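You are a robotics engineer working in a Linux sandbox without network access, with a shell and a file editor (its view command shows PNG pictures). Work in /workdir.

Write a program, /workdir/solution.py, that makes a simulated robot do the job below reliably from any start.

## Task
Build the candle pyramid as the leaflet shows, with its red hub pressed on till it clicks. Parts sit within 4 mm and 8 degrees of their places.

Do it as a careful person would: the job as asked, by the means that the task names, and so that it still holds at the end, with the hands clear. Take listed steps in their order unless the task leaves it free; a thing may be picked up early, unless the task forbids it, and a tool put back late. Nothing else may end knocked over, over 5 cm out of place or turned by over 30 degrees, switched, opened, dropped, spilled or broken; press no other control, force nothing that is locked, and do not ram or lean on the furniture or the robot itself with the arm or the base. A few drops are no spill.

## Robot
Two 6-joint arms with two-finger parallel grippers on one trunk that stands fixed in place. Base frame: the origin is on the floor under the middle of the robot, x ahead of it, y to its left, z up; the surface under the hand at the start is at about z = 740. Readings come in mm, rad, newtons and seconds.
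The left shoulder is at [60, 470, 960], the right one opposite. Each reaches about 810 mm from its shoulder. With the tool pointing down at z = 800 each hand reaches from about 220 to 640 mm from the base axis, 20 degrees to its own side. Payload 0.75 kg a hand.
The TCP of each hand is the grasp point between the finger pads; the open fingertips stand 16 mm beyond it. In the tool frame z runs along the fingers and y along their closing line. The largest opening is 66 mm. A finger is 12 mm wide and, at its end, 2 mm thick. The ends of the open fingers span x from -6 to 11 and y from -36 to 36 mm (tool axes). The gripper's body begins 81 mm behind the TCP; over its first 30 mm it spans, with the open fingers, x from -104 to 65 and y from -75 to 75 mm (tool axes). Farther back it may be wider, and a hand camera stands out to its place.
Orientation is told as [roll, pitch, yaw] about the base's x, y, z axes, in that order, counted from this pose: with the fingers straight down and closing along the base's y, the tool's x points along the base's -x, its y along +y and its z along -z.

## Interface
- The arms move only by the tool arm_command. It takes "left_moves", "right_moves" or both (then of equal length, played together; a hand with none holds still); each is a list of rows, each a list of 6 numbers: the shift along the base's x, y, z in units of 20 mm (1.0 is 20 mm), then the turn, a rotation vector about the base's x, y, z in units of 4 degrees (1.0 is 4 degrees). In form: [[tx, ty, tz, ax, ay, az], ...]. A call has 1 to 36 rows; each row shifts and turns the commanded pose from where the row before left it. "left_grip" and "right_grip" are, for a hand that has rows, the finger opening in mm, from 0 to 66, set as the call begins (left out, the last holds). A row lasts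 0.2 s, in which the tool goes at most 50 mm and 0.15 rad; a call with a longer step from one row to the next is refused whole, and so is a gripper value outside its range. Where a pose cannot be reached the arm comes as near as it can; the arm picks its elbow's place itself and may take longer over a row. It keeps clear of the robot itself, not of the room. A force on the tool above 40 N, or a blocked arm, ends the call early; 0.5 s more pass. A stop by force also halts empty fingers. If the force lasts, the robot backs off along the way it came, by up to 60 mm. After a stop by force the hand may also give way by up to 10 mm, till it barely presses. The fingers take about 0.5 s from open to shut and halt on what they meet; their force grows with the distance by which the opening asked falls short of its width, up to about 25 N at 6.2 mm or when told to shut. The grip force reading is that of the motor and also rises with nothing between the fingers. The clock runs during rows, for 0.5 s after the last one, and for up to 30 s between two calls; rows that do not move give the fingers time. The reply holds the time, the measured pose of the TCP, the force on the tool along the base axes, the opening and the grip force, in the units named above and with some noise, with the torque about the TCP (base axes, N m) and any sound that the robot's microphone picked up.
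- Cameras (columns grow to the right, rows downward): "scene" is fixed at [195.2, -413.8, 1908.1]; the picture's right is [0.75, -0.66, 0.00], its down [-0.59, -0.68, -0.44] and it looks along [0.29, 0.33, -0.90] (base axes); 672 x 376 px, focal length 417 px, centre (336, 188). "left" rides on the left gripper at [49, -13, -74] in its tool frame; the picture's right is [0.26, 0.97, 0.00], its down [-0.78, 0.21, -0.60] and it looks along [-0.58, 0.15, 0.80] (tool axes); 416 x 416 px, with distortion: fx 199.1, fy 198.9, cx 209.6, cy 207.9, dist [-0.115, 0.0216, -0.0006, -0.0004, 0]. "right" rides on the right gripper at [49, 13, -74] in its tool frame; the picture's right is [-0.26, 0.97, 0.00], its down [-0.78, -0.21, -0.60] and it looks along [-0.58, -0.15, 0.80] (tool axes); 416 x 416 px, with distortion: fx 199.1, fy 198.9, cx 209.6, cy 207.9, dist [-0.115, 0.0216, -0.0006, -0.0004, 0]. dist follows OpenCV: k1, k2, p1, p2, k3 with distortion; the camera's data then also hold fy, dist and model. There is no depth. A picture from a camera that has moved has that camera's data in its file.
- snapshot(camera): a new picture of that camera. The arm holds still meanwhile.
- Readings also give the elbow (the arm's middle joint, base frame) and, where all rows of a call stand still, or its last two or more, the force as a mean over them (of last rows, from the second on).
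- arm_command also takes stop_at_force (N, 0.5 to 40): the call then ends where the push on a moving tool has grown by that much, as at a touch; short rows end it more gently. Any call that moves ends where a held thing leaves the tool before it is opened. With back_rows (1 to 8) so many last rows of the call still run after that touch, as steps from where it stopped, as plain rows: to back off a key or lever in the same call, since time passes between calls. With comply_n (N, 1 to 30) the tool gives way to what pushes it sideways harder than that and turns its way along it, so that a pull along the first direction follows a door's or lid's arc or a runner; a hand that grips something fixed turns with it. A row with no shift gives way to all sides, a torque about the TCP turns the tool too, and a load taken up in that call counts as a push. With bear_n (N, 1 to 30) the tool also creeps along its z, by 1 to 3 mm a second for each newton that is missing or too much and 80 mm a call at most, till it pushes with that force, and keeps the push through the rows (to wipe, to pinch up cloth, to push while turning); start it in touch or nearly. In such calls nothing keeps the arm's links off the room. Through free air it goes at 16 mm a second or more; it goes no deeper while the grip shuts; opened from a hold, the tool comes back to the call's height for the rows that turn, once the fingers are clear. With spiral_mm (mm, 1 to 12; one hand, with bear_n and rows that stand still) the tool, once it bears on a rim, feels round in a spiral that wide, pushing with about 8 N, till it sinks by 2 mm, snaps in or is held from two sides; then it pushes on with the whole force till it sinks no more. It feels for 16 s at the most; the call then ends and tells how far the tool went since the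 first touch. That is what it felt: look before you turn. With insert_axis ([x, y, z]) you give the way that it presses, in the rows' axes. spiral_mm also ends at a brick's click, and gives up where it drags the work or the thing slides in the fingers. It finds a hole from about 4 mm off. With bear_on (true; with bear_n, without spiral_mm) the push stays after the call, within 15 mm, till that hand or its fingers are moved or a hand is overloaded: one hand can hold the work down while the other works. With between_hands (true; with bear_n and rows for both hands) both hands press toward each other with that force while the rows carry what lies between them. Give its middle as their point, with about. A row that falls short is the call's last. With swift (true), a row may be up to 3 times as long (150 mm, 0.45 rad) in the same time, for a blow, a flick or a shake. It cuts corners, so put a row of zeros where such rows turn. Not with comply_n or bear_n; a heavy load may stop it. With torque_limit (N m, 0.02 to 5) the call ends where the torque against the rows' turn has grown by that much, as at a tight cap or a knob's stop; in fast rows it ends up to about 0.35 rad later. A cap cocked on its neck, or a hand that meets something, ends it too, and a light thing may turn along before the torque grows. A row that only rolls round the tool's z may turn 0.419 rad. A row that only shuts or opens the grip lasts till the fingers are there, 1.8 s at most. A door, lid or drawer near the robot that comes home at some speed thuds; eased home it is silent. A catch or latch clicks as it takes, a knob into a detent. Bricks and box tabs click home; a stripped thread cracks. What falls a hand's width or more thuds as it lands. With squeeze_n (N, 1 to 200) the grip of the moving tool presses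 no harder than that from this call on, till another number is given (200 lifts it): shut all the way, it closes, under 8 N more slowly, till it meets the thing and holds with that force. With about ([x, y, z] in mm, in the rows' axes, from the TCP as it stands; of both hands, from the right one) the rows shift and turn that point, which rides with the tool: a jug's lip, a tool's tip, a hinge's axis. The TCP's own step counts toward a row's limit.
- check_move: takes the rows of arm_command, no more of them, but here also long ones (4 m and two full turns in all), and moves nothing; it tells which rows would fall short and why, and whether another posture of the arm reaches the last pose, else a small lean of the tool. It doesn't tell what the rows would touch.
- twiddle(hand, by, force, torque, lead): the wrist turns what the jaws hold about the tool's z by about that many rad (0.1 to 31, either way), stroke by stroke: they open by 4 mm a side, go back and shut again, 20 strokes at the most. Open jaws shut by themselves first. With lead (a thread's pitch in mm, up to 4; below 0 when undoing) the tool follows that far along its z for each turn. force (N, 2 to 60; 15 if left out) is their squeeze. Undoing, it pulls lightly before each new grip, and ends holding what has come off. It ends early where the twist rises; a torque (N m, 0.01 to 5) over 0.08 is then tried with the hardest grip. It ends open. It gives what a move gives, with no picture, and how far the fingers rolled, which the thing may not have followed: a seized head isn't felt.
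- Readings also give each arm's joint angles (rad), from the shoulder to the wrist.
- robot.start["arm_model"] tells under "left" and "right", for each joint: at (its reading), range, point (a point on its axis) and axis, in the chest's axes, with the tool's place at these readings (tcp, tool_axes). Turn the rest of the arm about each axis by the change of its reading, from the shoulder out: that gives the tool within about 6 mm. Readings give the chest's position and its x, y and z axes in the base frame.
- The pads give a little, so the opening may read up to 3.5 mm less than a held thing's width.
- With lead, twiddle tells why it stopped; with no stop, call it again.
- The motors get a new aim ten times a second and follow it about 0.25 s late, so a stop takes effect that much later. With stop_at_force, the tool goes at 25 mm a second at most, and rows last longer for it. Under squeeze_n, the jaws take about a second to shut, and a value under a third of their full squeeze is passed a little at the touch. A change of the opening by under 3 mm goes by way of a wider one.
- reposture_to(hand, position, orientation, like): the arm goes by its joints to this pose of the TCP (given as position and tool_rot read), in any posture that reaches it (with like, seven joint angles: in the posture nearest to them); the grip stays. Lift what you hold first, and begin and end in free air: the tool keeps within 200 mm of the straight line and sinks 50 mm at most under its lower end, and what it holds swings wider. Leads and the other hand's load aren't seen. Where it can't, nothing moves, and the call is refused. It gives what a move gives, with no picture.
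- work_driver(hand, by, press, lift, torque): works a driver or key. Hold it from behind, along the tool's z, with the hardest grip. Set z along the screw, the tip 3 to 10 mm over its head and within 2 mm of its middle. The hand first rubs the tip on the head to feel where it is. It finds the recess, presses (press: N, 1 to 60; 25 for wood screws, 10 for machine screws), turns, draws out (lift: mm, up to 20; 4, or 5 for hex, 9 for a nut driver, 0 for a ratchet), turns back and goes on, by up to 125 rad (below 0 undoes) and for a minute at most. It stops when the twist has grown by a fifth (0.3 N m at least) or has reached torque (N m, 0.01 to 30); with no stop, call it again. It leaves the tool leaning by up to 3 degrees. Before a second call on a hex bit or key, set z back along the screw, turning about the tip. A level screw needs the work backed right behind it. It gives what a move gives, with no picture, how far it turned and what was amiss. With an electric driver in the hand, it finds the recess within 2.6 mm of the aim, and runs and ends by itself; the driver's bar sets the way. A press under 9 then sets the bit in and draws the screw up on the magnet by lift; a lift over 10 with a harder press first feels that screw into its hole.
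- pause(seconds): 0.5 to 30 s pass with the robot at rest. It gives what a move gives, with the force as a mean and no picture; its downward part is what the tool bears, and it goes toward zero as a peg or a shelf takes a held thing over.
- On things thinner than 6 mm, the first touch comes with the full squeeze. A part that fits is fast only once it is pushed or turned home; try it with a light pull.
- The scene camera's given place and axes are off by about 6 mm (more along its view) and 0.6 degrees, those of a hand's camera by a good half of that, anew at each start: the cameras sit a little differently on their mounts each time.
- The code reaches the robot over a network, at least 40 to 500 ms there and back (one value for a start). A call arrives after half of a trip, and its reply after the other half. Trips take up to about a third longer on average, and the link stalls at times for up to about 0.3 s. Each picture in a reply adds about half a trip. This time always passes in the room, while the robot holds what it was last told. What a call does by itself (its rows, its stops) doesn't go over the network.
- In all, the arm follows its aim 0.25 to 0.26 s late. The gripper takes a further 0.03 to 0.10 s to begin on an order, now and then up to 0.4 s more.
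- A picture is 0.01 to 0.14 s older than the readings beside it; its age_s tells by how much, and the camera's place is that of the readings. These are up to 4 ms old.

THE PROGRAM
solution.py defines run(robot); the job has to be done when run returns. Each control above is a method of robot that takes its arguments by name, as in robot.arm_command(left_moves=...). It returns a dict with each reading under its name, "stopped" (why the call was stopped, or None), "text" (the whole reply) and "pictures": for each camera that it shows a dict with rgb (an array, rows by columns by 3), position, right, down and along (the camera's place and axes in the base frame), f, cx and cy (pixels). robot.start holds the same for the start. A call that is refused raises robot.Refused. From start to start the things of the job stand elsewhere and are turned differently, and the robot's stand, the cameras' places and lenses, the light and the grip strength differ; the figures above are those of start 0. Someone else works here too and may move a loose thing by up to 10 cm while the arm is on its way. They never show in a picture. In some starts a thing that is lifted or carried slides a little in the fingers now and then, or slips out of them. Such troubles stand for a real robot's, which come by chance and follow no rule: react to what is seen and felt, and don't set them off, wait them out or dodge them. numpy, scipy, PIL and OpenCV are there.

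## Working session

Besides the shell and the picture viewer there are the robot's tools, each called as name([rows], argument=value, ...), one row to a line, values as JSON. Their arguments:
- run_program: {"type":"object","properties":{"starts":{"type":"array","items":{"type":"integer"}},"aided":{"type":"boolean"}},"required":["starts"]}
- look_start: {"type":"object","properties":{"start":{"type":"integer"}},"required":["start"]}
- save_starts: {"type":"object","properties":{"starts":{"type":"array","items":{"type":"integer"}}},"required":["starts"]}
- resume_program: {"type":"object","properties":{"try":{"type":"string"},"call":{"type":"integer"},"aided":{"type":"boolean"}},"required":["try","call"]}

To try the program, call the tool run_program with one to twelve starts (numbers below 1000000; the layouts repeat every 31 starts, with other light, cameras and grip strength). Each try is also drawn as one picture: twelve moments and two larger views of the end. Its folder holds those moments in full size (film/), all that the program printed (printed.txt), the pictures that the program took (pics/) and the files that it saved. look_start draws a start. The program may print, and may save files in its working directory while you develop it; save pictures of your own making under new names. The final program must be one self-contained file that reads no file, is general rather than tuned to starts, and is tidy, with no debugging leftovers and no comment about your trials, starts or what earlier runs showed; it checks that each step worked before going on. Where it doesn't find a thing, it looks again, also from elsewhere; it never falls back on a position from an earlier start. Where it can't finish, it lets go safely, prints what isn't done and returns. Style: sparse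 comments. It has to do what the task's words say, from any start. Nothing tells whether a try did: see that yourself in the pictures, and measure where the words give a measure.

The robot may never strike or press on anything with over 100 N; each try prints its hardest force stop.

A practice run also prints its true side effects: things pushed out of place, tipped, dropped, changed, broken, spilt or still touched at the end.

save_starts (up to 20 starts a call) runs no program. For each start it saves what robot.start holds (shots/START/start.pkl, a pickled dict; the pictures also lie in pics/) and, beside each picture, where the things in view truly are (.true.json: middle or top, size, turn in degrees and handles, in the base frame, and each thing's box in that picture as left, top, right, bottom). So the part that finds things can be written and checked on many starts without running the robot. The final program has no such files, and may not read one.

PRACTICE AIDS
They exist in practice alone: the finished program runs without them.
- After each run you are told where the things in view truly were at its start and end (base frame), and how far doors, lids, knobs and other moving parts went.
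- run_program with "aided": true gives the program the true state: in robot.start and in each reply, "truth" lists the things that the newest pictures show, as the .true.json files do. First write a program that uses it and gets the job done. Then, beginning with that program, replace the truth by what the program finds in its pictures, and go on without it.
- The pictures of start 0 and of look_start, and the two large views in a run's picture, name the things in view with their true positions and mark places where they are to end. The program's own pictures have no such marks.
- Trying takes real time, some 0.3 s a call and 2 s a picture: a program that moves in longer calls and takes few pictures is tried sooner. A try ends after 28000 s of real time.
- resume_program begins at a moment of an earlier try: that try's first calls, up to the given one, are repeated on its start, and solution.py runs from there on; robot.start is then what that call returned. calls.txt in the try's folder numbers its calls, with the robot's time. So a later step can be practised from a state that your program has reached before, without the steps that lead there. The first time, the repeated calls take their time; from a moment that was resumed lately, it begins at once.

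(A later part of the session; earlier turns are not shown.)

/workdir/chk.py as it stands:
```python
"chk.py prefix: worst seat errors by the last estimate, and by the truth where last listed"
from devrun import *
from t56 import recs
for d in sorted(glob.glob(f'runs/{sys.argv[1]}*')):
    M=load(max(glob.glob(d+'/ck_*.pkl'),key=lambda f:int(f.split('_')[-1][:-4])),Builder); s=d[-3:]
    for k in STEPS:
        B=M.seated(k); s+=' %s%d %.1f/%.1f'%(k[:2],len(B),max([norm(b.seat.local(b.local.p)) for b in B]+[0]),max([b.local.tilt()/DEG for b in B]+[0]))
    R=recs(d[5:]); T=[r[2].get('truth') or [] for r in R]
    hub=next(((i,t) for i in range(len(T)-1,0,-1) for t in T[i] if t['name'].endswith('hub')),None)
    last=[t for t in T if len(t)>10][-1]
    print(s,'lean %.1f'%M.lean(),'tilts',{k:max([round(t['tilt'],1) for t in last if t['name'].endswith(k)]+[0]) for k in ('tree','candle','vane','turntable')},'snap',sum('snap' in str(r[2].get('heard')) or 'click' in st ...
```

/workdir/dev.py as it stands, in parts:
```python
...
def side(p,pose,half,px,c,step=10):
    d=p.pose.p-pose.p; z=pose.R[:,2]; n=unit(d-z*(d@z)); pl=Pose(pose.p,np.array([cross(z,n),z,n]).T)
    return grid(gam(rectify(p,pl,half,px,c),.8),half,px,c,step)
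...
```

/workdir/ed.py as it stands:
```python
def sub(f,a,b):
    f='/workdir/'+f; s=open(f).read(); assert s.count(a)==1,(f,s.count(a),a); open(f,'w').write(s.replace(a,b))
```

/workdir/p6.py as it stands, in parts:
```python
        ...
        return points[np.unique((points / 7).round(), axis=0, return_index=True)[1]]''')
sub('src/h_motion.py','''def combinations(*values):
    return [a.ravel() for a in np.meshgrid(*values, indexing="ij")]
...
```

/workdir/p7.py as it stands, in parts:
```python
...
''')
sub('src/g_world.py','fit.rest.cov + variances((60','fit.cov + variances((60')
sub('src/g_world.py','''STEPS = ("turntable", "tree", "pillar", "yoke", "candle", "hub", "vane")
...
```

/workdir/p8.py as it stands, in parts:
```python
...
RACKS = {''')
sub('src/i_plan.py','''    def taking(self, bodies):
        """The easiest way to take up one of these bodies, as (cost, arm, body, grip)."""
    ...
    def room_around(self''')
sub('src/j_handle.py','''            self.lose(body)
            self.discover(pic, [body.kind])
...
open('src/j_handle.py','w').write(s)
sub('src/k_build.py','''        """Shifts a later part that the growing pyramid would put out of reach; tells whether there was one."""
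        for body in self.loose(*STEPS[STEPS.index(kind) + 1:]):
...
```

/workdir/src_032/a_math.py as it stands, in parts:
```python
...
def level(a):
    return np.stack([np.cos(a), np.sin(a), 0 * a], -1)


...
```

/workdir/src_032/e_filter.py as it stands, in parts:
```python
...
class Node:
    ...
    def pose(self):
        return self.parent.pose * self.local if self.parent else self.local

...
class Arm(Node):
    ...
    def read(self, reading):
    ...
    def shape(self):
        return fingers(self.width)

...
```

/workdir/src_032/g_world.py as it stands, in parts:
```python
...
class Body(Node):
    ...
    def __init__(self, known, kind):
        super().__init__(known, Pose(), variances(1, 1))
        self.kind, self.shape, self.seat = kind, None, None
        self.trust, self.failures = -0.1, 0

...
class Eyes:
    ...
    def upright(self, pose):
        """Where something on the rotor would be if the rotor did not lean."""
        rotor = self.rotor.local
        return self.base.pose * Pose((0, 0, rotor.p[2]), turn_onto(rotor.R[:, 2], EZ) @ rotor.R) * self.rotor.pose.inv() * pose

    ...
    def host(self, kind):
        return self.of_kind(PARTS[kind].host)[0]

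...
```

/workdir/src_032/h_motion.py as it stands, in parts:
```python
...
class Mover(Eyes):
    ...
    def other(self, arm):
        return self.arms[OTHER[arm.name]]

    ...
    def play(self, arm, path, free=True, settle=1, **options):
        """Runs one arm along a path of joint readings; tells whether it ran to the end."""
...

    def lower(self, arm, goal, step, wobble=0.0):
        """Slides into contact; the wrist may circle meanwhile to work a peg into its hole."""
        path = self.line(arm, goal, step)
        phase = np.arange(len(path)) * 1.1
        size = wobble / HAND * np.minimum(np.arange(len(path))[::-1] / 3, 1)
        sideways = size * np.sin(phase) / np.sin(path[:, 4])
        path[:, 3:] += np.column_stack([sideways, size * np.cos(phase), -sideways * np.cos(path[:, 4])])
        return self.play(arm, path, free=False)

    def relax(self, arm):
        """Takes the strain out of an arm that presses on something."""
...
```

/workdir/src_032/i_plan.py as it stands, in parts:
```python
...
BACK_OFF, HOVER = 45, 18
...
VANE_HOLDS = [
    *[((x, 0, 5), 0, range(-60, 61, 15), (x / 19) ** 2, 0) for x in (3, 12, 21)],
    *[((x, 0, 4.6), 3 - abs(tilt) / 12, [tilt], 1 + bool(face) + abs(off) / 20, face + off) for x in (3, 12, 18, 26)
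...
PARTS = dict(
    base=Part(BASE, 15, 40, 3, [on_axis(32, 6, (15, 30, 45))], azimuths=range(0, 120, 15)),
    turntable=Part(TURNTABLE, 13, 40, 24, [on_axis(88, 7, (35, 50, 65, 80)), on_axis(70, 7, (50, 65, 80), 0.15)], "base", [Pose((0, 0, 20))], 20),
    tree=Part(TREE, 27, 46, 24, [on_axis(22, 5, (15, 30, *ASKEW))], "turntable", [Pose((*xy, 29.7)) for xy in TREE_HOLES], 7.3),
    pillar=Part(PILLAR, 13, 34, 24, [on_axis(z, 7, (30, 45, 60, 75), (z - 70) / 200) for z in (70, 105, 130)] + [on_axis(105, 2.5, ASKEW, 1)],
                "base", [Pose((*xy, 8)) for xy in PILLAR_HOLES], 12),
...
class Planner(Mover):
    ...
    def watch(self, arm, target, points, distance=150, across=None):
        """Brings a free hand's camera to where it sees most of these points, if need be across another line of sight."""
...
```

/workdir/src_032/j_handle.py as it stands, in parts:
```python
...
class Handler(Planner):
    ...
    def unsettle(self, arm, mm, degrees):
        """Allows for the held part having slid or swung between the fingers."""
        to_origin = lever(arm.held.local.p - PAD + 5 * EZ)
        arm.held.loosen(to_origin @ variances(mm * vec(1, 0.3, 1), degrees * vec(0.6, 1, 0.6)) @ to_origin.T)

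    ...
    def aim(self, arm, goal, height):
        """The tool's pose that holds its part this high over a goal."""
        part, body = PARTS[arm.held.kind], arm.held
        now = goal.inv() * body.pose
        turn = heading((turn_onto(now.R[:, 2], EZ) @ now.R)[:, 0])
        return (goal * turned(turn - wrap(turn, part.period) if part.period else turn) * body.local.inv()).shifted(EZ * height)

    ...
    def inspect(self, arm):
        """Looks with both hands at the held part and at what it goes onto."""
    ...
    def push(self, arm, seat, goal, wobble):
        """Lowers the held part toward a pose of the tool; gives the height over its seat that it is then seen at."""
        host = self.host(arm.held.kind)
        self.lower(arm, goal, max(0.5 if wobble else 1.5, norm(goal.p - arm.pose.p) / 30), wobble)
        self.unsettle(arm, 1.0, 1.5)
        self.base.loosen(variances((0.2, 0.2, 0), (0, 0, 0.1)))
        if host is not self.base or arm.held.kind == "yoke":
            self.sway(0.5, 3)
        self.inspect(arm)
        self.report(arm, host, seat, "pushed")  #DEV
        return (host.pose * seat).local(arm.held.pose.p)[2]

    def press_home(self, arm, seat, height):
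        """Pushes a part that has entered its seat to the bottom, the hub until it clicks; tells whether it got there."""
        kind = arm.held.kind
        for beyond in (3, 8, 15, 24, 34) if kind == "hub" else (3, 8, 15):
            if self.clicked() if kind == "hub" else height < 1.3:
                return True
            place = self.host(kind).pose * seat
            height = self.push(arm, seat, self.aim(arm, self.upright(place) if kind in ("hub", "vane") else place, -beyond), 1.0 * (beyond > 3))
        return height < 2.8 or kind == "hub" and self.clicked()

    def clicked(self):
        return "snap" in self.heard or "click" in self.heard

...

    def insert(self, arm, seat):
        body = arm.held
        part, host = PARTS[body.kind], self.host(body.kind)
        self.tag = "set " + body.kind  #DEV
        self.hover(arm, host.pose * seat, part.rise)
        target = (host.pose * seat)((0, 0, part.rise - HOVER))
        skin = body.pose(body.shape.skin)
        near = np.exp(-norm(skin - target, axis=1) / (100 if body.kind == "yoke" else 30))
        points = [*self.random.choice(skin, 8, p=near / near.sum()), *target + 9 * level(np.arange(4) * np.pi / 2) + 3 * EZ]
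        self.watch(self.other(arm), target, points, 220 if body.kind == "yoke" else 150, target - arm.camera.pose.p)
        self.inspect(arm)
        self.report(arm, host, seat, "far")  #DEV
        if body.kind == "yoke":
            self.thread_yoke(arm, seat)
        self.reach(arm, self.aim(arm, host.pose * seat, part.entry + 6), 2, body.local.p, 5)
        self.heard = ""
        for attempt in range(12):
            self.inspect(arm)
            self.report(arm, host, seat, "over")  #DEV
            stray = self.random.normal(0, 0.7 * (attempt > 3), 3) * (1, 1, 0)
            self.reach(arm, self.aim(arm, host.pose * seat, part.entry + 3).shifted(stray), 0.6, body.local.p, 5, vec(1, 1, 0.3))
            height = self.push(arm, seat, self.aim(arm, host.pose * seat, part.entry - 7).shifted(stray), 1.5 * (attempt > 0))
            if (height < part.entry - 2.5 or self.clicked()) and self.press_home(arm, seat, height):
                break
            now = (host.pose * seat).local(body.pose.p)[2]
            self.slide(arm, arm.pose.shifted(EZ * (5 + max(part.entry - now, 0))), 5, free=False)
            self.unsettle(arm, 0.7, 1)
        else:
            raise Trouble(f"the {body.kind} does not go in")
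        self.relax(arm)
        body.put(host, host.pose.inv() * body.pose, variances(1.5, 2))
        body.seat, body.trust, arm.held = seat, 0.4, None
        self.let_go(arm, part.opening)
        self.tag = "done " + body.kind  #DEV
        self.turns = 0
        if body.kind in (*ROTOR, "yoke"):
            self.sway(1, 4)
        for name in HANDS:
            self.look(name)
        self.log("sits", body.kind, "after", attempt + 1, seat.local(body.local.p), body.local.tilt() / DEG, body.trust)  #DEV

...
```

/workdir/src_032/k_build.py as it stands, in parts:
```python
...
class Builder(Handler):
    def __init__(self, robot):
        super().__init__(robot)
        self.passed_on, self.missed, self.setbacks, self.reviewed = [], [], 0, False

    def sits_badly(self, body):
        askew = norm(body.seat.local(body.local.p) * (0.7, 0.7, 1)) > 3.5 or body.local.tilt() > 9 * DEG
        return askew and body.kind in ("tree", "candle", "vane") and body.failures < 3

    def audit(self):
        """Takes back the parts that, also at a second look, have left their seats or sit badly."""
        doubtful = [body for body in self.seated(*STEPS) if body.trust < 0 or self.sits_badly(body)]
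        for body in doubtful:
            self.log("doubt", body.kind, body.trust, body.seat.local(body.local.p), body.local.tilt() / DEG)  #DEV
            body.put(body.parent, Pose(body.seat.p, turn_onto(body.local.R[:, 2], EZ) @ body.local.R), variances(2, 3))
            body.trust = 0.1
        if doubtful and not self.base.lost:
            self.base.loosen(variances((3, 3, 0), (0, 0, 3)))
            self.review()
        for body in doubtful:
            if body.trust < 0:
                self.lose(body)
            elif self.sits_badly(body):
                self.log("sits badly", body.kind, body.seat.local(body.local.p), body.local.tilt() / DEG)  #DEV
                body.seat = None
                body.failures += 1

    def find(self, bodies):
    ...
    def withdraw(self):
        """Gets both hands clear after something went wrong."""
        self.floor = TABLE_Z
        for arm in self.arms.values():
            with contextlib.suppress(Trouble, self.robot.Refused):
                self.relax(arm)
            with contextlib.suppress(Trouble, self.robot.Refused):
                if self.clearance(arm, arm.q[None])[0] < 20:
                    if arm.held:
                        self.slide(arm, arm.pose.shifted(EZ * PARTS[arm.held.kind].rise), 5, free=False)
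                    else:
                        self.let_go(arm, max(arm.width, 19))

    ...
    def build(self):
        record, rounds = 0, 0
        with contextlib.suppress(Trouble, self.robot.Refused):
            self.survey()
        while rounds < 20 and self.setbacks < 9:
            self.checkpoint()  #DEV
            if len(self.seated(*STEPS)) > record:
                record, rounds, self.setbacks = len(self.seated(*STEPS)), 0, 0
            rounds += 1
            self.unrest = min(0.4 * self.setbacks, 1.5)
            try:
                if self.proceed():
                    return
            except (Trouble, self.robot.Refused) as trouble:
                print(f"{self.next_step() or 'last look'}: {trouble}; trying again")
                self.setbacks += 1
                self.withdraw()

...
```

```bash
cd /workdir && cat src/f_detect.py; cat ed.py
```

```text
# ---------------------------------------------------------------- finding things

TABLE_AREA = vec(170, -780), vec(830, 660)


class Rest:
    """One way in which a kind of thing rests on the table, with a template to look for it."""

    def __init__(self, kind, shape, material, key, turn=None, lift=0.0, period=360, play=(0.3, 0.3), rare=False):
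        self.kind, self.shape, self.material, self.period = kind, shape, material, period * DEG
        self.rare, self.on_table = rare, lift == 0
        R = np.eye(3) if turn is None else turn
        key = R @ vec(*key)
        self.pose = Pose((-key[0], -key[1], lift - (shape.corners @ R[2]).min()), R)
        self.cov = variances((7, 7, play[0]), (play[1], play[1], 10))
        self.height = TABLE_Z + self.pose.p[2] + key[2]
        self.top = TABLE_Z + self.pose(shape.corners)[:, 2].max()

    @functools.cache
    def template(self, slant):
        """Outline points, outward normals and materials, as seen from +x at this angle from above."""
        R = tool_axes(np.pi, slant)
        centre = self.pose(self.shape.centre)
        view = Picture("", dict(rgb=np.zeros((600, 600, 3)), f=1000, cx=300, cy=300, position=centre - 1000 * R[:, 2],
                                right=R[:, 0], down=R[:, 1], along=R[:, 2]))
        outline = Outline(view, [(self.shape, self.pose)], 0)
        rim = np.flatnonzero(outline.outer == ANY)
        rim = rim[np.linspace(0, len(rim) - 1, 32).astype(int)]
        return self.pose(outline.points[rim]), outline.normals[rim] @ R[:, :2].T, outline.inner[rim]

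    def match(self, pic, maps, spots, yaws, slant):
        """The best of these placings as rows (x, y, yaw, score)."""
        points, normals, materials = self.template(slant)
        probe = np.clip(self.shape.radius / 18, 4, 9)
        for stride, keep in ((4, 2500), (1, 400)):
            poses, score = Pose(spots, rot_z(yaws)), 0
            for m in set(materials[::stride]):
                some = np.flatnonzero(materials[::stride] == m) * stride
                inner, outer = (pic.lookup(maps(m), poses(points[some] + way * probe * normals[some]), 0.3) for way in (-1, 1))
                score = score + (inner - outer).sum(1) * stride / len(points)
            best = np.argsort(-score)[:keep]
            spots, yaws, score = spots[best], yaws[best], score[best]
        return np.column_stack([spots[:, :2], yaws, score])

    def candidates(self, pic, maps, count):
        """The likeliest poses, given a map of each material."""
        v, u = np.nonzero(maps(self.material) > 0.5)
        spots = pic.on_plane(np.stack([u, v], 1), self.height)
        spots = spots[((spots[:, :2] > TABLE_AREA[0]) & (spots[:, :2] < TABLE_AREA[1])).all(1)]
        spots = spots[norm(spots - pic.pose.p, axis=1) < pic.f[0] * (2 + self.shape.radius / 80 + 2 * (pic.name == "scene"))]
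        grain = 3.5 + self.shape.radius / 40
        spots = spots[np.unique((spots[:, 0] // grain) * 1000 + spots[:, 1] // grain, return_index=True)[1]] * (1, 1, 0) + EZ * TABLE_Z
        if not len(spots):
            return []
        if self.period:
            yaws = np.arange(-self.period / 2, self.period / 2, min(12 * DEG, 9 / self.shape.radius))
            rows = self.match(pic, maps, np.repeat(spots, len(yaws), 0), np.tile(yaws, len(spots)), 0.0)
        else:
            x, y, z = (pic.pose.p - spots).T
            slants = np.minimum(np.arctan2(np.hypot(x, y), z - self.shape.centre[2]) // 0.3, 3) * 0.3 + 0.15
            rows = np.vstack([self.match(pic, maps, spots[slants == s], np.arctan2(y, x)[slants == s], s) for s in set(slants)])
        found = []
        while len(found) < count and rows[:, 3].max() > 0.28:
            x, y, yaw, score = rows[rows[:, 3].argmax()]
            found.append((score, self, Pose((x, y, TABLE_Z), rot_z(yaw)) * self.pose))
            alike = np.abs(wrap(rows[:, 2] - yaw, self.period or 1e-9)) < 0.7
            rows[alike & (norm(rows[:, :2] - (x, y), axis=1) < min(0.4 * self.shape.radius + 6, 25)), 3] = 0
        return found

    def phased(self, pic, pose):
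        """Turns a round part about its axis until its holes and cups lie where the picture lacks its own colour."""
        if self.kind not in ("base", "turntable", "hub"):
            return pose
        marks = [piece.centre + 0.6 * (piece.corners() - piece.centre) for piece in self.shape.pieces if norm(piece.centre[:2]) > 10]
        turned = pose * Pose(R=rot_z(np.arange(0, 120, 3) * DEG))
        own = pic.chance(self.material) * np.minimum(pic.rgb.mean(2) / pic.white.mean(), 1).astype(np.float32)
        return turned[pic.lookup(own, turned(np.concatenate(marks)), 0.5).sum(1).argmin()]


RESTS = [
    Rest("base", BASE, WOOD, (0, 45, 20), period=0),
    Rest("leaflet", LEAFLET, PALE, (10, 0, 18), period=30, play=(1, 0.5)),
    Rest("yoke", YOKE, GREEN, (0, 10, 10), period=120),
    Rest("hub", HUB, RED, (0, 0, 28), period=0),
    Rest("turntable", TURNTABLE, CREAM, (15, 0, 37), period=0, play=(0.5, 1)),
    Rest("turntable", TURNTABLE, CREAM, (0, 20, 37), rot_y(25 * DEG), play=(3, 5)),
    *[Rest("rack", shape, RACK, (0, 12, shape.corners[:, 2].max()), play=(1, 0.3)) for shape in RACKS.values()],
    Rest("pillar", PILLAR, CREAM, (0, 0, 115), lift=14, period=0, play=(0.7, 1)),
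    Rest("tree", TREE, GREEN, (0, 0, 30), period=0, play=(2.5, 0.7)),
    Rest("tree", TREE, GREEN, (0, 0, 30), rot_y(103 * DEG), play=(1.5, 4)),
    Rest("candle", CANDLE, RED, (0, 0, 45), lift=4, period=0, play=(1.5, 1)),
    Rest("vane", VANE, CREAM, (80, 0, 4), rot_y(9 * DEG) @ rot_x(-35 * DEG), play=(1, 2)),
    Rest("vane", VANE, CREAM, (80, 0, 4), rot_y(2 * DEG), lift=7, play=(1, 2)),
    # After a fall: lying on the table, or propped on something.
    *[Rest(*thing, lift=lift, play=play, rare=True) for lift, play in ((0, (1, 3)), (13, (11, 10))) for thing in (
        ("turntable", TURNTABLE, CREAM, (0, 0, 37), rot_y(106.5 * DEG)),
        ("pillar", PILLAR, CREAM, (0, 0, 60), rot_y(90 * DEG)),
        ("candle", CANDLE, RED, (0, 0, 37), rot_y(90 * DEG)),
        ("hub", HUB, RED, (0, 0, 14), rot_y(90 * DEG)),
        ("vane", VANE, CREAM, (80, 0, 4), rot_x(30 * DEG)),
        ("vane", VANE, CREAM, (80, 0, 4), rot_y(-6 * DEG) @ rot_x(-85 * DEG)),
        ("vane", VANE, CREAM, (80, 0, 4), rot_y(4 * DEG) @ rot_x(145 * DEG)))],
    *[Rest(*thing, lift=13, play=(11, 10), rare=True) for thing in (
        ("tree", TREE, GREEN, (0, 0, 30), rot_y(103 * DEG)),
        ("yoke", YOKE, GREEN, (0, 10, 10)),
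        ("vane", VANE, CREAM, (80, 0, 4), rot_x(-30 * DEG)))],
    Rest("candle", CANDLE, RED, (0, 0, 45), period=0, rare=True),
    Rest("hub", HUB, RED, (0, 0, 28), lift=13, period=0, play=(11, 10), rare=True),
]
COUNTS = dict(base=1, leaflet=1, yoke=1, hub=1, turntable=1, rack=3, pillar=3, tree=3, candle=3, vane=6)
STEPS = ("turntable", "tree", "pillar", "yoke", "candle", "hub", "vane")
ROTOR = ("turntable", "tree", "hub", "vane")
LANDMARKS = ("base", "leaflet", "yoke", "hub", "turntable", "rack")


def depth_in(scene, shape, poses):
    """How deep a shape sticks in the table or in other solids, at each of these poses."""
    points = poses(shape.skin).reshape(-1, 3)
    room = np.minimum(points[:, 2] - TABLE_Z, 0)
    for solid, pose in scene:
        if norm(pose(solid.centre) - points[0]) < solid.radius + 2 * shape.radius + 60:
            room = solid.distance(pose.local(points), room)
    return -room.reshape(-1, len(shape.skin)).min(1)


def propped(pic, scene, shape, pose):
    """The lowest pose in the same line of sight at which a part lies on other things rather than in them."""
    lift, tilt, azimuth = combinations(np.arange(0, 37, 3.0), vec(0, 7, 14, 22) * DEG, np.arange(8) * np.pi / 4)
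    centre = pose(shape.centre)
    ray = pic.pose.p - centre
    poses = Pose(centre + np.outer(lift, ray / ray[2]), rot_z(azimuth) @ rot_y(tilt) @ rot_z(-azimuth))
    poses = poses * Pose(-centre) * pose
    return poses[(lift + 15 * tilt + 5 * np.maximum(depth_in(scene, shape, poses), 1.5)).argmin()]


def detect(pic, scene, owners, rests, count, camera_cov):
    """Up to `count` fits of a kind of thing that the scene does not hold yet; `owners` is the scene's image."""
    @functools.cache
    def explained(material):
        alike = {BLACK, PALE, material, {WOOD: RACK, RACK: WOOD}.get(material)}
        return np.array([bool(shape.materials & alike) for shape, _ in scene] + [False])[owners]

    @functools.cache
    def maps(material):
        known = cv2.resize(explained(material).astype(np.float32), tuple(pic.size.tolist())) > 0.2
        return cv2.GaussianBlur(np.where(known, np.float32(0.3), pic.chance(material)), (0, 0), 0.7)

    tried = sorted((c for rest in rests for c in rest.candidates(pic, maps, count + 1)), key=lambda c: -c[0])
    fits = []
    for score, rest, pose in tried[:2 * count + 2]:
        if score > 0.6 * tried[0][0]:
            starts = [(pose, rest.cov, 0.1 * rest.rare)]
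            if rest.kind in STEPS and rest.on_table and depth_in(scene, rest.shape, pose)[0] > 6:
                starts = [(pose, rest.cov, 0.3), (propped(pic, scene, rest.shape, pose), variances(7, 9), 0.1 * rest.rare)]
            for start, cov, doubt in starts:
                arm = lever(start.p - pic.pose.p)
                spread = cov + arm @ camera_cov @ arm.T * np.diag(vec(0, 0, 1, 1, 1, 0))
                fit = Fit(pic, scene + [(rest.shape, rest.phased(pic, start))], len(scene), spread)
                fit.rest, fit.start, fit.cov, fit.rank = rest, start, cov, doubt - fit.support - 0.3 * score
                fits.append(fit)
    found, taken = [], np.zeros(owners.shape, bool)
    for fit in sorted(fits, key=lambda fit: fit.rank):
        if fit.evidence > 0.02 and len(found) < count:
            mask = pic.owners([(fit.rest.shape, fit.pose)]) == 0
            beside = np.array([shape is STAND for shape, _ in scene] + [True])[owners]
            around = (cv2.dilate(mask.astype(np.uint8), np.ones((5, 5))) > mask) & beside
            table = pic.chance(TABLE)[1::3, 1::3] * (owners < 0)
            on_table = fit.rest.kind != "rack" or (table[around].sum() > 0.6 * around.sum() and abs(fit.pose.p[1]) < 600)
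            if on_table and (mask & ~taken & ~explained(fit.rest.material)).sum() > 0.6 * mask.sum():
                taken |= mask
                found.append(fit)
    return found
def sub(f,a,b):
    f='/workdir/'+f; s=open(f).read(); assert s.count(a)==1,(f,s.count(a),a); open(f,'w').write(s.replace(a,b))
```

```bash
cd /workdir && cp -r src src_032b 2>/dev/null; cat > fixA.py <<'EOF'
from ed import sub
J='src/j_handle.py'; K='src/k_build.py'
sub(J,'''        self.lower(arm, goal, max(0.5 if wobble else 1.5, norm(goal.p - arm.pose.p) / 30), wobble)
        self.unsettle(arm, 1.0, 1.5)
''','''        step = max(0.5 if wobble else 1.5, norm(goal.p - arm.pose.p) / 30)
        self.lower(arm, goal, step, wobble, 5 if arm.held is self.hub else 1)
        self.unsettle(arm, 1.0, 2.5 if wobble and arm.held.kind == "vane" else 1.5)
''')
sub('src/h_motion.py','def lower(self, arm, goal, step, wobble=0.0):','def lower(self, arm, goal, step, wobble=0.0, settle=1):')
sub('src/h_motion.py','''        return self.play(arm, path, free=False)

    def relax''','''        return self.play(arm, path, free=False, settle=settle)

    def relax''')
sub(J,'''        for beyond in (3, 8, 15, 24, 34) if kind == "hub" else (3, 8, 15):
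            if self.clicked() if kind == "hub" else height < 1.3:
                return True
            place = self.host(kind).pose * seat
            height = self.push(arm, seat, self.aim(arm, self.upright(place) if kind in ("hub", "vane") else place, -beyond), 1.0 * (beyond > 3))
        return height < 2.8 or kind == "hub" and self.clicked()
''','''        for k, beyond in enumerate((5, 10, 16, 24, 34) if kind == "hub" else (3, 8, 15)):
            if self.clicked() if kind == "hub" else height < 1.3:
                return True
            place = self.host(kind).pose * seat
            goal = self.aim(arm, self.upright(place) if kind in ("hub", "vane") else place, -beyond)
            height = self.push(arm, seat, goal, 1.0 * (k > 0))
        return (self.clicked() or height < 1.8) if kind == "hub" else height < 2.8
''')
sub(J,'''        target = (host.pose * seat)((0, 0, part.rise - HOVER))
        skin = body.pose(body.shape.skin)
        near = np.exp(-norm(skin - target, axis=1) / (100 if body.kind == "yoke" else 30))
        points = [*self.random.choice(skin, 8, p=near / near.sum()), *target + 9 * level(np.arange(4) * np.pi / 2) + 3 * EZ]
        self.watch(self.other(arm), target, points, 220 if body.kind == "yoke" else 150, target - arm.camera.pose.p)
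        self.inspect(arm)
''','''        self.oversee(arm, seat)
        self.inspect(arm)
''')
sub(J,'''    def insert(self, arm, seat):
''','''    def oversee(self, arm, seat):
        """Has the other hand watch the held part and its seat from the side."""
        body = arm.held
        reach, distance = (100, 220) if body.kind == "yoke" else (30, 150)
        target = (self.host(body.kind).pose * seat)((0, 0, PARTS[body.kind].rise - HOVER))
        skin = body.pose(body.shape.skin)
        near = np.exp(-norm(skin - target, axis=1) / reach)
        rim = target + 9 * level(np.arange(4) * np.pi / 2) + 3 * EZ
        points = [*self.random.choice(skin, 8, p=near / near.sum()), *rim]
        self.watch(self.other(arm), target, points, distance, target - arm.camera.pose.p)

    def insert(self, arm, seat):
''')
sub(J,'''            self.unsettle(arm, 0.7, 1)
        else:
''','''            self.unsettle(arm, 0.7, 1)
            if attempt % 4 == 3:
                self.unrest += 0.6
                self.unsettle(arm, 2, 4)
                with contextlib.suppress(Trouble):
                    self.oversee(arm, seat)
        else:
''')
sub('src/g_world.py','self.trust, self.failures = -0.1, 0','self.trust, self.failures, self.reseatings = -0.1, 0, 0')
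sub(K,'and body.failures < 3\n\n    def audit','and body.reseatings < 3\n\n    def audit')
sub(K,'''                body.seat = None
                body.failures += 1
''','''                body.seat = None
                body.reseatings += 1
''')
sub('src/i_plan.py','(x / 19) ** 2','(x / 16) ** 2')
EOF
python fixA.py && grep -n "no snap\|snap" chk.py | head; ls runs | tail -15; grep -h "sits vane" runs/*296*/out.txt | tail -3
```

```text
11:    print(s,'lean %.1f'%M.lean(),'tilts',{k:max([round(t['tilt'],1) for t in last if t['name'].endswith(k)]+[0]) for k in ('tree','candle','vane','turntable')},'snap',sum('snap' in str(r[2].get('heard')) or 'click' in str(r[2].get('heard')) for r in R),'thud',sum('thud' in str(r[2].get('heard')) for r in R))
031_start259
031_start265
031_start277
032_start248
032_start251
032_start254
032_start256
032_start261
032_start263
032_start268
032_start276
032_start284
032_start286
032_start289
032_start296
880 sits vane after 1 [0.51 0.41 0.99] 2.29 0.8
965 sits vane after 1 [-0.3  -0.27  0.8 ] 1.56 0.8
1088 sits vane after 3 [0.11 0.06 4.52] 2.45 0.8
```

```bash
cd /workdir && cat > fixB.py <<'EOF'
from ed import sub
J='src/j_handle.py'; K='src/k_build.py'
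sub(J,'''                with contextlib.suppress(Trouble):
                    self.oversee(arm, seat)
''','''                self.oversee(arm, seat)
''')
s=open('/workdir/'+K).read()
s=s.replace('contextlib.suppress(Trouble, self.robot.Refused)','contextlib.suppress(*self.mishaps)').replace('except (Trouble, self.robot.Refused) as trouble','except self.mishaps as trouble')
open('/workdir/'+K,'w').write(s)
sub(K,'''[], [], 0, False
''','''[], [], 0, False
        self.mishaps = Trouble, robot.Refused, ValueError, IndexError
''')
EOF
python fixB.py
cat > wrap.py <<'EOF'
import glob,io,tokenize,ast,sys
LIM=120
def toks(src):
    st=[];out=[]
    for t in tokenize.generate_tokens(io.StringIO(src).readline):
        if t.string in ')]}' and t.type==tokenize.OP: st.pop()
        out.append((t,list(st)))
        if t.string in '([{' and t.type==tokenize.OP: st.append(t.end)
    return out
PRI={'for':0,'if':1,'else':1.2,'or':1.5,'and':1.7,',':1,'&':2.2,'|':2.2,'+':2.5,'-':2.6,'*':4,'@':4.2,'/':4.4,'in':4}
def step(src,skip):
    L=src.split('\n'); T=toks(src)
    for n,l in enumerate(L,1):
        if len(l)>LIM and '#DEV' not in l and l not in skip:
            c=[]
            for i,(t,st) in enumerate(T):
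                if t.start[0]!=n or not st or t.string not in PRI: continue
                if t.string==',': pos=t.end[1]
                else:
                    pos=t.start[1]
                    if l[pos-1]!=' ' or l[t.end[1]:t.end[1]+1]!=' ': continue
                a,b=l[:pos].rstrip(),l[pos:].lstrip(); ind=st[-1][1]
                if not a.strip() or not b or len(a)>LIM or ind+len(b)>LIM: continue
                if b.endswith(':') and ind==len(l)-len(l.lstrip())+4: ind+=4
                c.append((len(st)*3+PRI[t.string]+ind/25+max(0,25-len(b))/12-pos/400,a,' '*ind+b))
            if c and min(c)[0]<12.5:
                _,a,b=min(c); L[n-1:n]=[a,b]; print(a);print(b); print(); return '\n'.join(L)
            skip.add(l)
    return None
left=[]
for f in sorted(glob.glob('/workdir/src/*.py')):
    s0=s=open(f).read(); skip=set()
    while True:
        r=step(s,skip)
        if r is None: break
        s=r
    assert ast.dump(ast.parse(s))==ast.dump(ast.parse(s0))
    left+=[(f[13:],l) for l in s.split('\n') if l in skip]
    if len(sys.argv)>1: open(f,'w').write(s)
print('LEFT'); [print(f,l) for f,l in left]
EOF
python wrap.py
```

```text
        return np.asarray(points,
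                          float) @ self.R.swapaxes(-1, -2) + (self.p[..., None, :] if self.p.ndim > 1 else self.p)

PILLAR = Shape(Lathe([(0, 0, CREAM), (2.4, 0), (3.9, 3), (3.9, 12), (8, 12), (8, 31), (7.1, 35), (7.1, 80),
                      (7.9, 81, RED), (7.9, 93, CREAM),

TREE = Shape(Lathe([(0, 0, CREAM), (5.8, 0), (6.8, 1), (6.8, 16, GREEN), (14, 16), (14, 23.6), (6.5, 34),
                    (11, 34), (4, 47.5), (8, 47.5),

    balls = [(52, y, -79, 19)
             for y in (-13, 13)] + [(32, 0, -86, 14), (-52, 0, -124, 18), (-10, 0, -115, 38), (-10, 0, -152, 42)]

UPPER_LINK, LOWER_LINK = Shape(box((-45, 45), (-45, 45), (0, 345),
                                   BLACK)), Shape(box((-42, 42), (-42, 42), (-100, 300), BLACK))

        depth, owner, material = (a.reshape(4, -1)
                                  for a in cast(scene, pic.pose.p, pic.rays_flat(probes.reshape(-1, 2))))

        plain = (material[2] == material[3]) & (material[0] != material[2]) & ((material[0] == material[1])
                                                                               | (owner[0] != index))

        keep = own.any(0) & np.where(material[1] == BLACK, (owner[2] < 0) & (owner[3] < 0),
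                                     (material[1] != material[2]) & plain & in_front)

        rgb = (pic.sample(pic.pixels(line + 0.6 * side[:, None]))
               + pic.sample(pic.pixels(line - 0.6 * side[:, None]))) / 2

                for u, v in pic.pixels(self.flat[some]
                                       + way * 2.2 * self.normals[some] / pic.f[0]).round().astype(int) + 8:

                r, w, slopes = outline.misfit(pic.pose, self.pose, pic.f[0],
                                              max(0.8, reach / (1.2 + k)) if reach else 200)

                         np.arccos(np.clip(M[..., 2, 2], -1, 1)), self.sign * np.arctan2(M[..., 2, 1], -M[..., 2, 0])],
                        -1)

        centres = np.concatenate([elbow[:, None] * upper,
                                  elbow[:, None] + (wrist - elbow)[:, None] * fore, tool(hand[:, :3])], 1)

                self.sag[j], self.friction[j] = self.sag[j] + change[0], np.clip(self.friction[j] + change[1],
                                                                                 0.001, 0.025)

                inner, outer = (pic.lookup(maps(m), poses(points[some] + way * probe * normals[some]), 0.3)
                                for way in (-1, 1))

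        spots = spots[norm(spots - pic.pose.p, axis=1) < pic.f[0]
                      * (2 + self.shape.radius / 80 + 2 * (pic.name == "scene"))]

        spots = spots[np.unique((spots[:, 0] // grain) * 1000 + spots[:, 1] // grain,
                                return_index=True)[1]] * (1, 1, 0) + EZ * TABLE_Z

            rows = np.vstack([self.match(pic, maps, spots[slants == s], np.arctan2(y, x)[slants == s], s)
                              for s in set(slants)])

        marks = [piece.centre + 0.6 * (piece.corners() - piece.centre)
                 for piece in self.shape.pieces if norm(piece.centre[:2]) > 10]

                starts = [(pose, rest.cov, 0.3),
                          (propped(pic, scene, rest.shape, pose), variances(7, 9), 0.1 * rest.rare)]

            on_table = fit.rest.kind != "rack" or (table[around].sum() > 0.6 * around.sum()
                                                   and abs(fit.pose.p[1]) < 600)

            slopes[body.index] = np.vstack([-skew(150 * EZ), 0 * np.eye(3)]
                                           if body.kind == "yoke" else [0 * np.eye(3), np.eye(3)])[:, :2]

        return self.base.pose * Pose((0, 0, rotor.p[2]),
                                     turn_onto(rotor.R[:, 2], EZ) @ rotor.R) * self.rotor.pose.inv() * pose

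            angles = [0, self.wheel_turn(pic)] if self.seated("vane") else vec(6, -6, 13, -13, 21,
                                                                               -21, 30, -30, 40, -40) * DEG

            fit.surprise = gap @ np.linalg.solve(np.eye(6) + fit.weight @ (spread + variances(0.3, 0.2)),
                                                 fit.weight @ gap)

            fit = self.measure(pic, body, at_work=body.kind in ROTOR
                               if body.seat else bodies is not None or body is self.base)

            poor = [body for body in unsure
                    if body in pic.fits and pic.fits[body].count > 20 and pic.fits[body].support < 0.75]

                gaps = {body: norm(body.pose(body.shape.centre) - pose(fit.rest.shape.centre)) if body.shape else 150
                        for body in unsure}

                        pose = min((pose * Pose(R=rot_z(k * 120 * DEG)) for k in range(3)),
                                   key=lambda pose: norm(pose.R - body.pose.R))

        far = self.distances(points, np.minimum(points[:, 2] - self.floor, cap + radii),
                             [*ignore, arm.held, partner or other.held])

            if norm((arm.pose(point) - goal(point))
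                    * weights) < tolerance * (1 + 0.15 * k) and norm(rotvec(arm.pose.R @ goal.R.T)) < DEG:

            back, home, away = (unit(way * (1, 1, 0))
                                for way in (-tool.R[:, 2], arm.shoulder - tool.p, tool.p - self.base.pose.p))

            sides.append([[end, out] for out in outs
                          if within_limits(out) and np.abs(out - end).max() < 1 and free(end, out)] + [[end]])

                step = ((arm.ready - way[-1]) * self.random.uniform(-0.2, 1)
                        + self.random.normal(0, 0.2, 6)) * self.random.uniform(0.2, 1)

        corners = (norm(mine[:, None] - theirs, axis=2) - sizes[:, None]
                   - their_sizes).min() > 70 and self.route(arm, goal)

        q, distances, directions = self.viewpoints(arm, target, distance * vec(1, 1.3, 1.7, 2.3),
                                                   slope + vec(0, -15, 15, -30, 30) * DEG)

        over_stand = rays[...,
                          2] * (STAND_EDGE[0] - cameras.p[:, :1]) > rays[..., 0] * (STAND_EDGE[1] - cameras.p[:, 2:])

        return (below_fingers & framed
                & (over_stand | (cameras.p[:, :1] > STAND_EDGE[0]))) * np.clip(2.6 - norm(rays, axis=2) / 220, 0, 1)

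            self.floor = max([TABLE_Z] + [rest.top for rest in RESTS
                                          for body in unsure if body.lost and rest.kind == body.kind != "leaflet"])

                for clue in [body] if body.shape else [rack for rack in self.of_kind("rack")
                                                       if rack.shape is RACKS.get(body.kind, False)]:

                    q = np.vstack([self.viewpoints(arm, target, vec(300, 400), vec(50, 70) * DEG)[0]
                                   for target in targets])

                rack = min(self.of_kind("rack"), key=lambda rack: rack.trust - (rack.shape is RACKS[kind])
                           - 2 * (norm(rack.pose.p - pose.p) < 70))

    def __init__(self, shape, thickness, opening, turns, holds, host=None, seats=(), entry=0.0,
                 rise=None, azimuths=(0,)):

    turntable=Part(TURNTABLE, 13, 40, 24, [on_axis(88, 7, (35, 50, 65, 80)), on_axis(70, 7, (50, 65, 80), 0.15)],
                   "base", [Pose((0, 0, 20))], 20),

    tree=Part(TREE, 27, 46, 24, [on_axis(22, 5, (15, 30, *ASKEW))], "turntable",
              [Pose((*xy, 29.7)) for xy in TREE_HOLES], 7.3),

    pillar=Part(PILLAR, 13, 34, 24, [on_axis(z, 7, (30, 45, 60, 75), (z - 70) / 200) for z in (70, 105, 130)]
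                + [on_axis(105, 2.5, ASKEW, 1)],

    yoke=Part(YOKE, 12, 30, 3, [((0, r, 5.5), 0.5, (20, 30, 40, 50), 0, 0) for r in (34, 44)], "base",
              [Pose((0, 0, 170))], 12, 60, [-90]),

        stations = [tools * backed(BACK_OFF * s)
                    for s in (0, 0.4, 1)] + [tools.shifted(EZ * rise * s) for s in (0.5, 1) if rise]

            overhead = [self.clearance(arm, arm.solve(tools[ok].shifted(EZ * up)), None, False, [body], 20, False)
                        for up in (75, 110, 150)]

            best = cheapest((costs.min() + 0.5 * body.failures, arm, body, grips[costs.argmin()])
                            for arm in self.arms.values()

                            for body in bodies
                            for costs, grips in [self.takings(arm, body, None, PARTS[body.kind].plain == plain)])

            for body, seat in zip([body for body in self.of_kind(kind) if not body.seat and body is not due],
                                  self.free_seats(kind)):

        others = sorted(set(self.loose(*STEPS)) - {body},
                        key=lambda other: norm(other.pose(other.shape.centre) - body.pose.p))

                        costs[arm, seat,
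                              angle] = self.settings(arm, body, goal, PARTS[body.kind].rise, grips)[0] + effort

        takings = {(arm, body): self.takings(arm, body, None, PARTS[kind].plain)
                   for arm in self.arms.values() for body in sources}

        gap, azimuth, tilt, roll = combinations(gaps, np.arange(-90, 91, 30) * DEG, vec(15, 30, 45) * DEG,
                                                np.arange(4) * np.pi / 2)

        tools = Pose(self.hub.pose((0, 0, 33)) + 100 * level(gap + arcs[:, None]),
                     tool_axes(azimuth, tilt, roll)) * Pose((-1, 0, 16))

        stations = [(arcs[k], arm.solve(tools[k] * backed(back)))
                    for k, back in ((0, 0), (6, 0), (2, 0), (4, 0), (0, 60), (6, 60))]

        cost = np.where((np.ptp(q, axis=0) < 1.2).all(-1),
                        strain(q).max(0) + norm((q[0] - arm.ready) * JOINT_COST, axis=-1) / 1000, np.inf)

                room[ok] = np.minimum(room[ok],
                                      self.clearance(arm, station[ok], 0, False, (), 12, False) if ok.any() else 0)

        draws = self.random.uniform((270, -300, TABLE_Z + 100, -np.pi, 0, -np.pi),
                                    (520, 300, TABLE_Z + 350, *[np.pi] * 3), (4000, 6))

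        aside = np.maximum(280 - norm((poses.p - self.base.pose.p)[:, :2], axis=1),
                           0) / 50 + (poses.p[:, 2] - TABLE_Z) / 300

        cost = strain(giver.solve(poses
                                  * held)) + strain(taker.solve(poses[:, None] * grips)).min(1, initial=np.inf) + aside

        room = self.distances(points.reshape(-1, 3), np.full(points.size // 3, float(cap)),
                              [body]).reshape(points.shape[:-1]).min(-1)

        anyhow = [Pose(-EZ * (body.shape.corners @ R[2]).min(), R)
                  for R in (body.pose.R, tool_axes(0, 0.5, 0) @ grips.R[0].T)]

                spots = Pose(draw.uniform((250, -400, TABLE_Z), (580, 560, TABLE_Z), (count, 3)),
                             rot_z(draw.uniform(0, 2 * np.pi, count))) * pose

        costs = self.access(arm, body, (spots[:, None] * part.releases).flat(), grips,
                            30).reshape(len(room), -1, len(grips.p)).min(1)

        return extra + np.maximum(vec(left - 560, right - 590, far_cup - 685, askew / DEG - 15),
                                  0) @ (1 / vec(50, 40, 15, 12))

        azimuth, tilt, roll = combinations(np.arange(-80, 81, 10) * DEG, np.arange(10, 56, 5) * DEG,
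                                           np.arange(4) * np.pi / 2)

                q = np.array([arm.solve(start.shifted(step))
                              for step in (0, stroke / 2, stroke, 35 * EZ, stroke + 35 * EZ)])

                        gain = np.subtract(*[min(norm(pose((20, 0, 0)) - taker.shoulder)
                                                 for taker in self.arms.values()) for pose in moved[::3]])

                        onward = min(30 - gain / 5 if gain > 15 else np.inf,
                                     *[self.takings(taker, body, moved[-1])[0].min() for taker in self.arms.values()])

        cost = np.log(distances) + np.abs(directions[:, 2]
                                          + 0.5) + 0.5 * strain(q) + self.random.random(len(q)) * self.unrest

            self.slide(arm, self.aim(arm, Pose(place.p, turn_onto(place.R[:, 2], EZ) @ place.R), 3),
                       1.5, free=False, settle=0)

        if racked and rack_follows(before, after,
                                   vec(*place.p[:2], TABLE_Z + RACKS[body.kind].corners[:, 2].max()), body):

        return (goal * turned(turn - wrap(turn, part.period) if part.period else turn)
                * body.local.inv()).shifted(EZ * height)

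        best = cheapest((cost + effort, place, pose) for cost, place in places
                        for effort, pose in [self.release(arm, place)])

        near = dict(tree=["turntable"], yoke=["turntable", "pillar"], hub=["turntable", "yoke"],
                    vane=["turntable", "yoke", "hub", "vane"])

            self.reach(arm, self.aim(arm, host.pose * seat, part.entry + 3).shifted(stray), 0.6,
                       body.local.p, 5, vec(1, 1, 0.3))

            height = self.push(arm, seat,
                               self.aim(arm, host.pose * seat, part.entry - 7).shifted(stray), 1.5 * (attempt > 0))

            best = cheapest((self.nudging if by_vane else self.twisting)(arm, step)
                            for arm in self.arms.values() if not arm.held)

            best = cheapest((costs[0] + bool(angle), seat, angle)
                            for (_, seat, angle), costs in self.seatings(body, {arm: True}).items())

LEFT
c_parts.py     Convex(Pose((0, 0, 4.8), rot_x(35 * DEG))([(x, side * y, z) for x, y in ((33.3, 5.8), (102.6, 21.2), (107.1, 19.6), (110.3, 15.3))
g_world.py             if body.shape and body.lost and not body.parent and body.kind in STEPS and (self.host(body.kind).seat or PARTS[body.kind].host == "base"):
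h_motion.py                     weight += need ** 0.3 * 3 * np.exp(-0.5 * (norm(grid - clue.pose(clue.shape.centre), axis=1) / spread) ** 2)
i_plan.py         """Plans as if the rotor were turned, the pyramid built up to a body that is due, some bodies gone or a hand empty."""
i_plan.py         """The room between a body at each pose and the other things; none beyond the part of the table that they span."""
i_plan.py         """Free places on the table for a part, each with the costs of putting it there with these grips and seating it later."""
i_plan.py                 cost += np.min([(strain(taker.solve(spots[:, None, None] * part.turns[::4, None] * part.grips[need < 20])) + need[need < 20])
i_plan.py             onward = np.min([(self.access(taker, body, (spots[:, None] * part.turns).flat(), part.grips, 40, need < 20) + need)
i_plan.py         """Brings a free hand's camera to where it sees most of these points, if need be across another line of sight."""
j_handle.py         if body in pic.fits and pic.fits[body].count > 25 and pic.fits[body].support < 0.4 and not body.seat or body.lost:
j_handle.py         """Pushes a part that has entered its seat to the bottom, the hub until it clicks; tells whether it got there."""
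k_build.py         """Makes sure that the base and one of these bodies are known, and looks for parts that have just gone astray."""
k_build.py         """Takes up one of these parts, or else shoves one, or else takes up one that is in their way; tells whether it could."""
```

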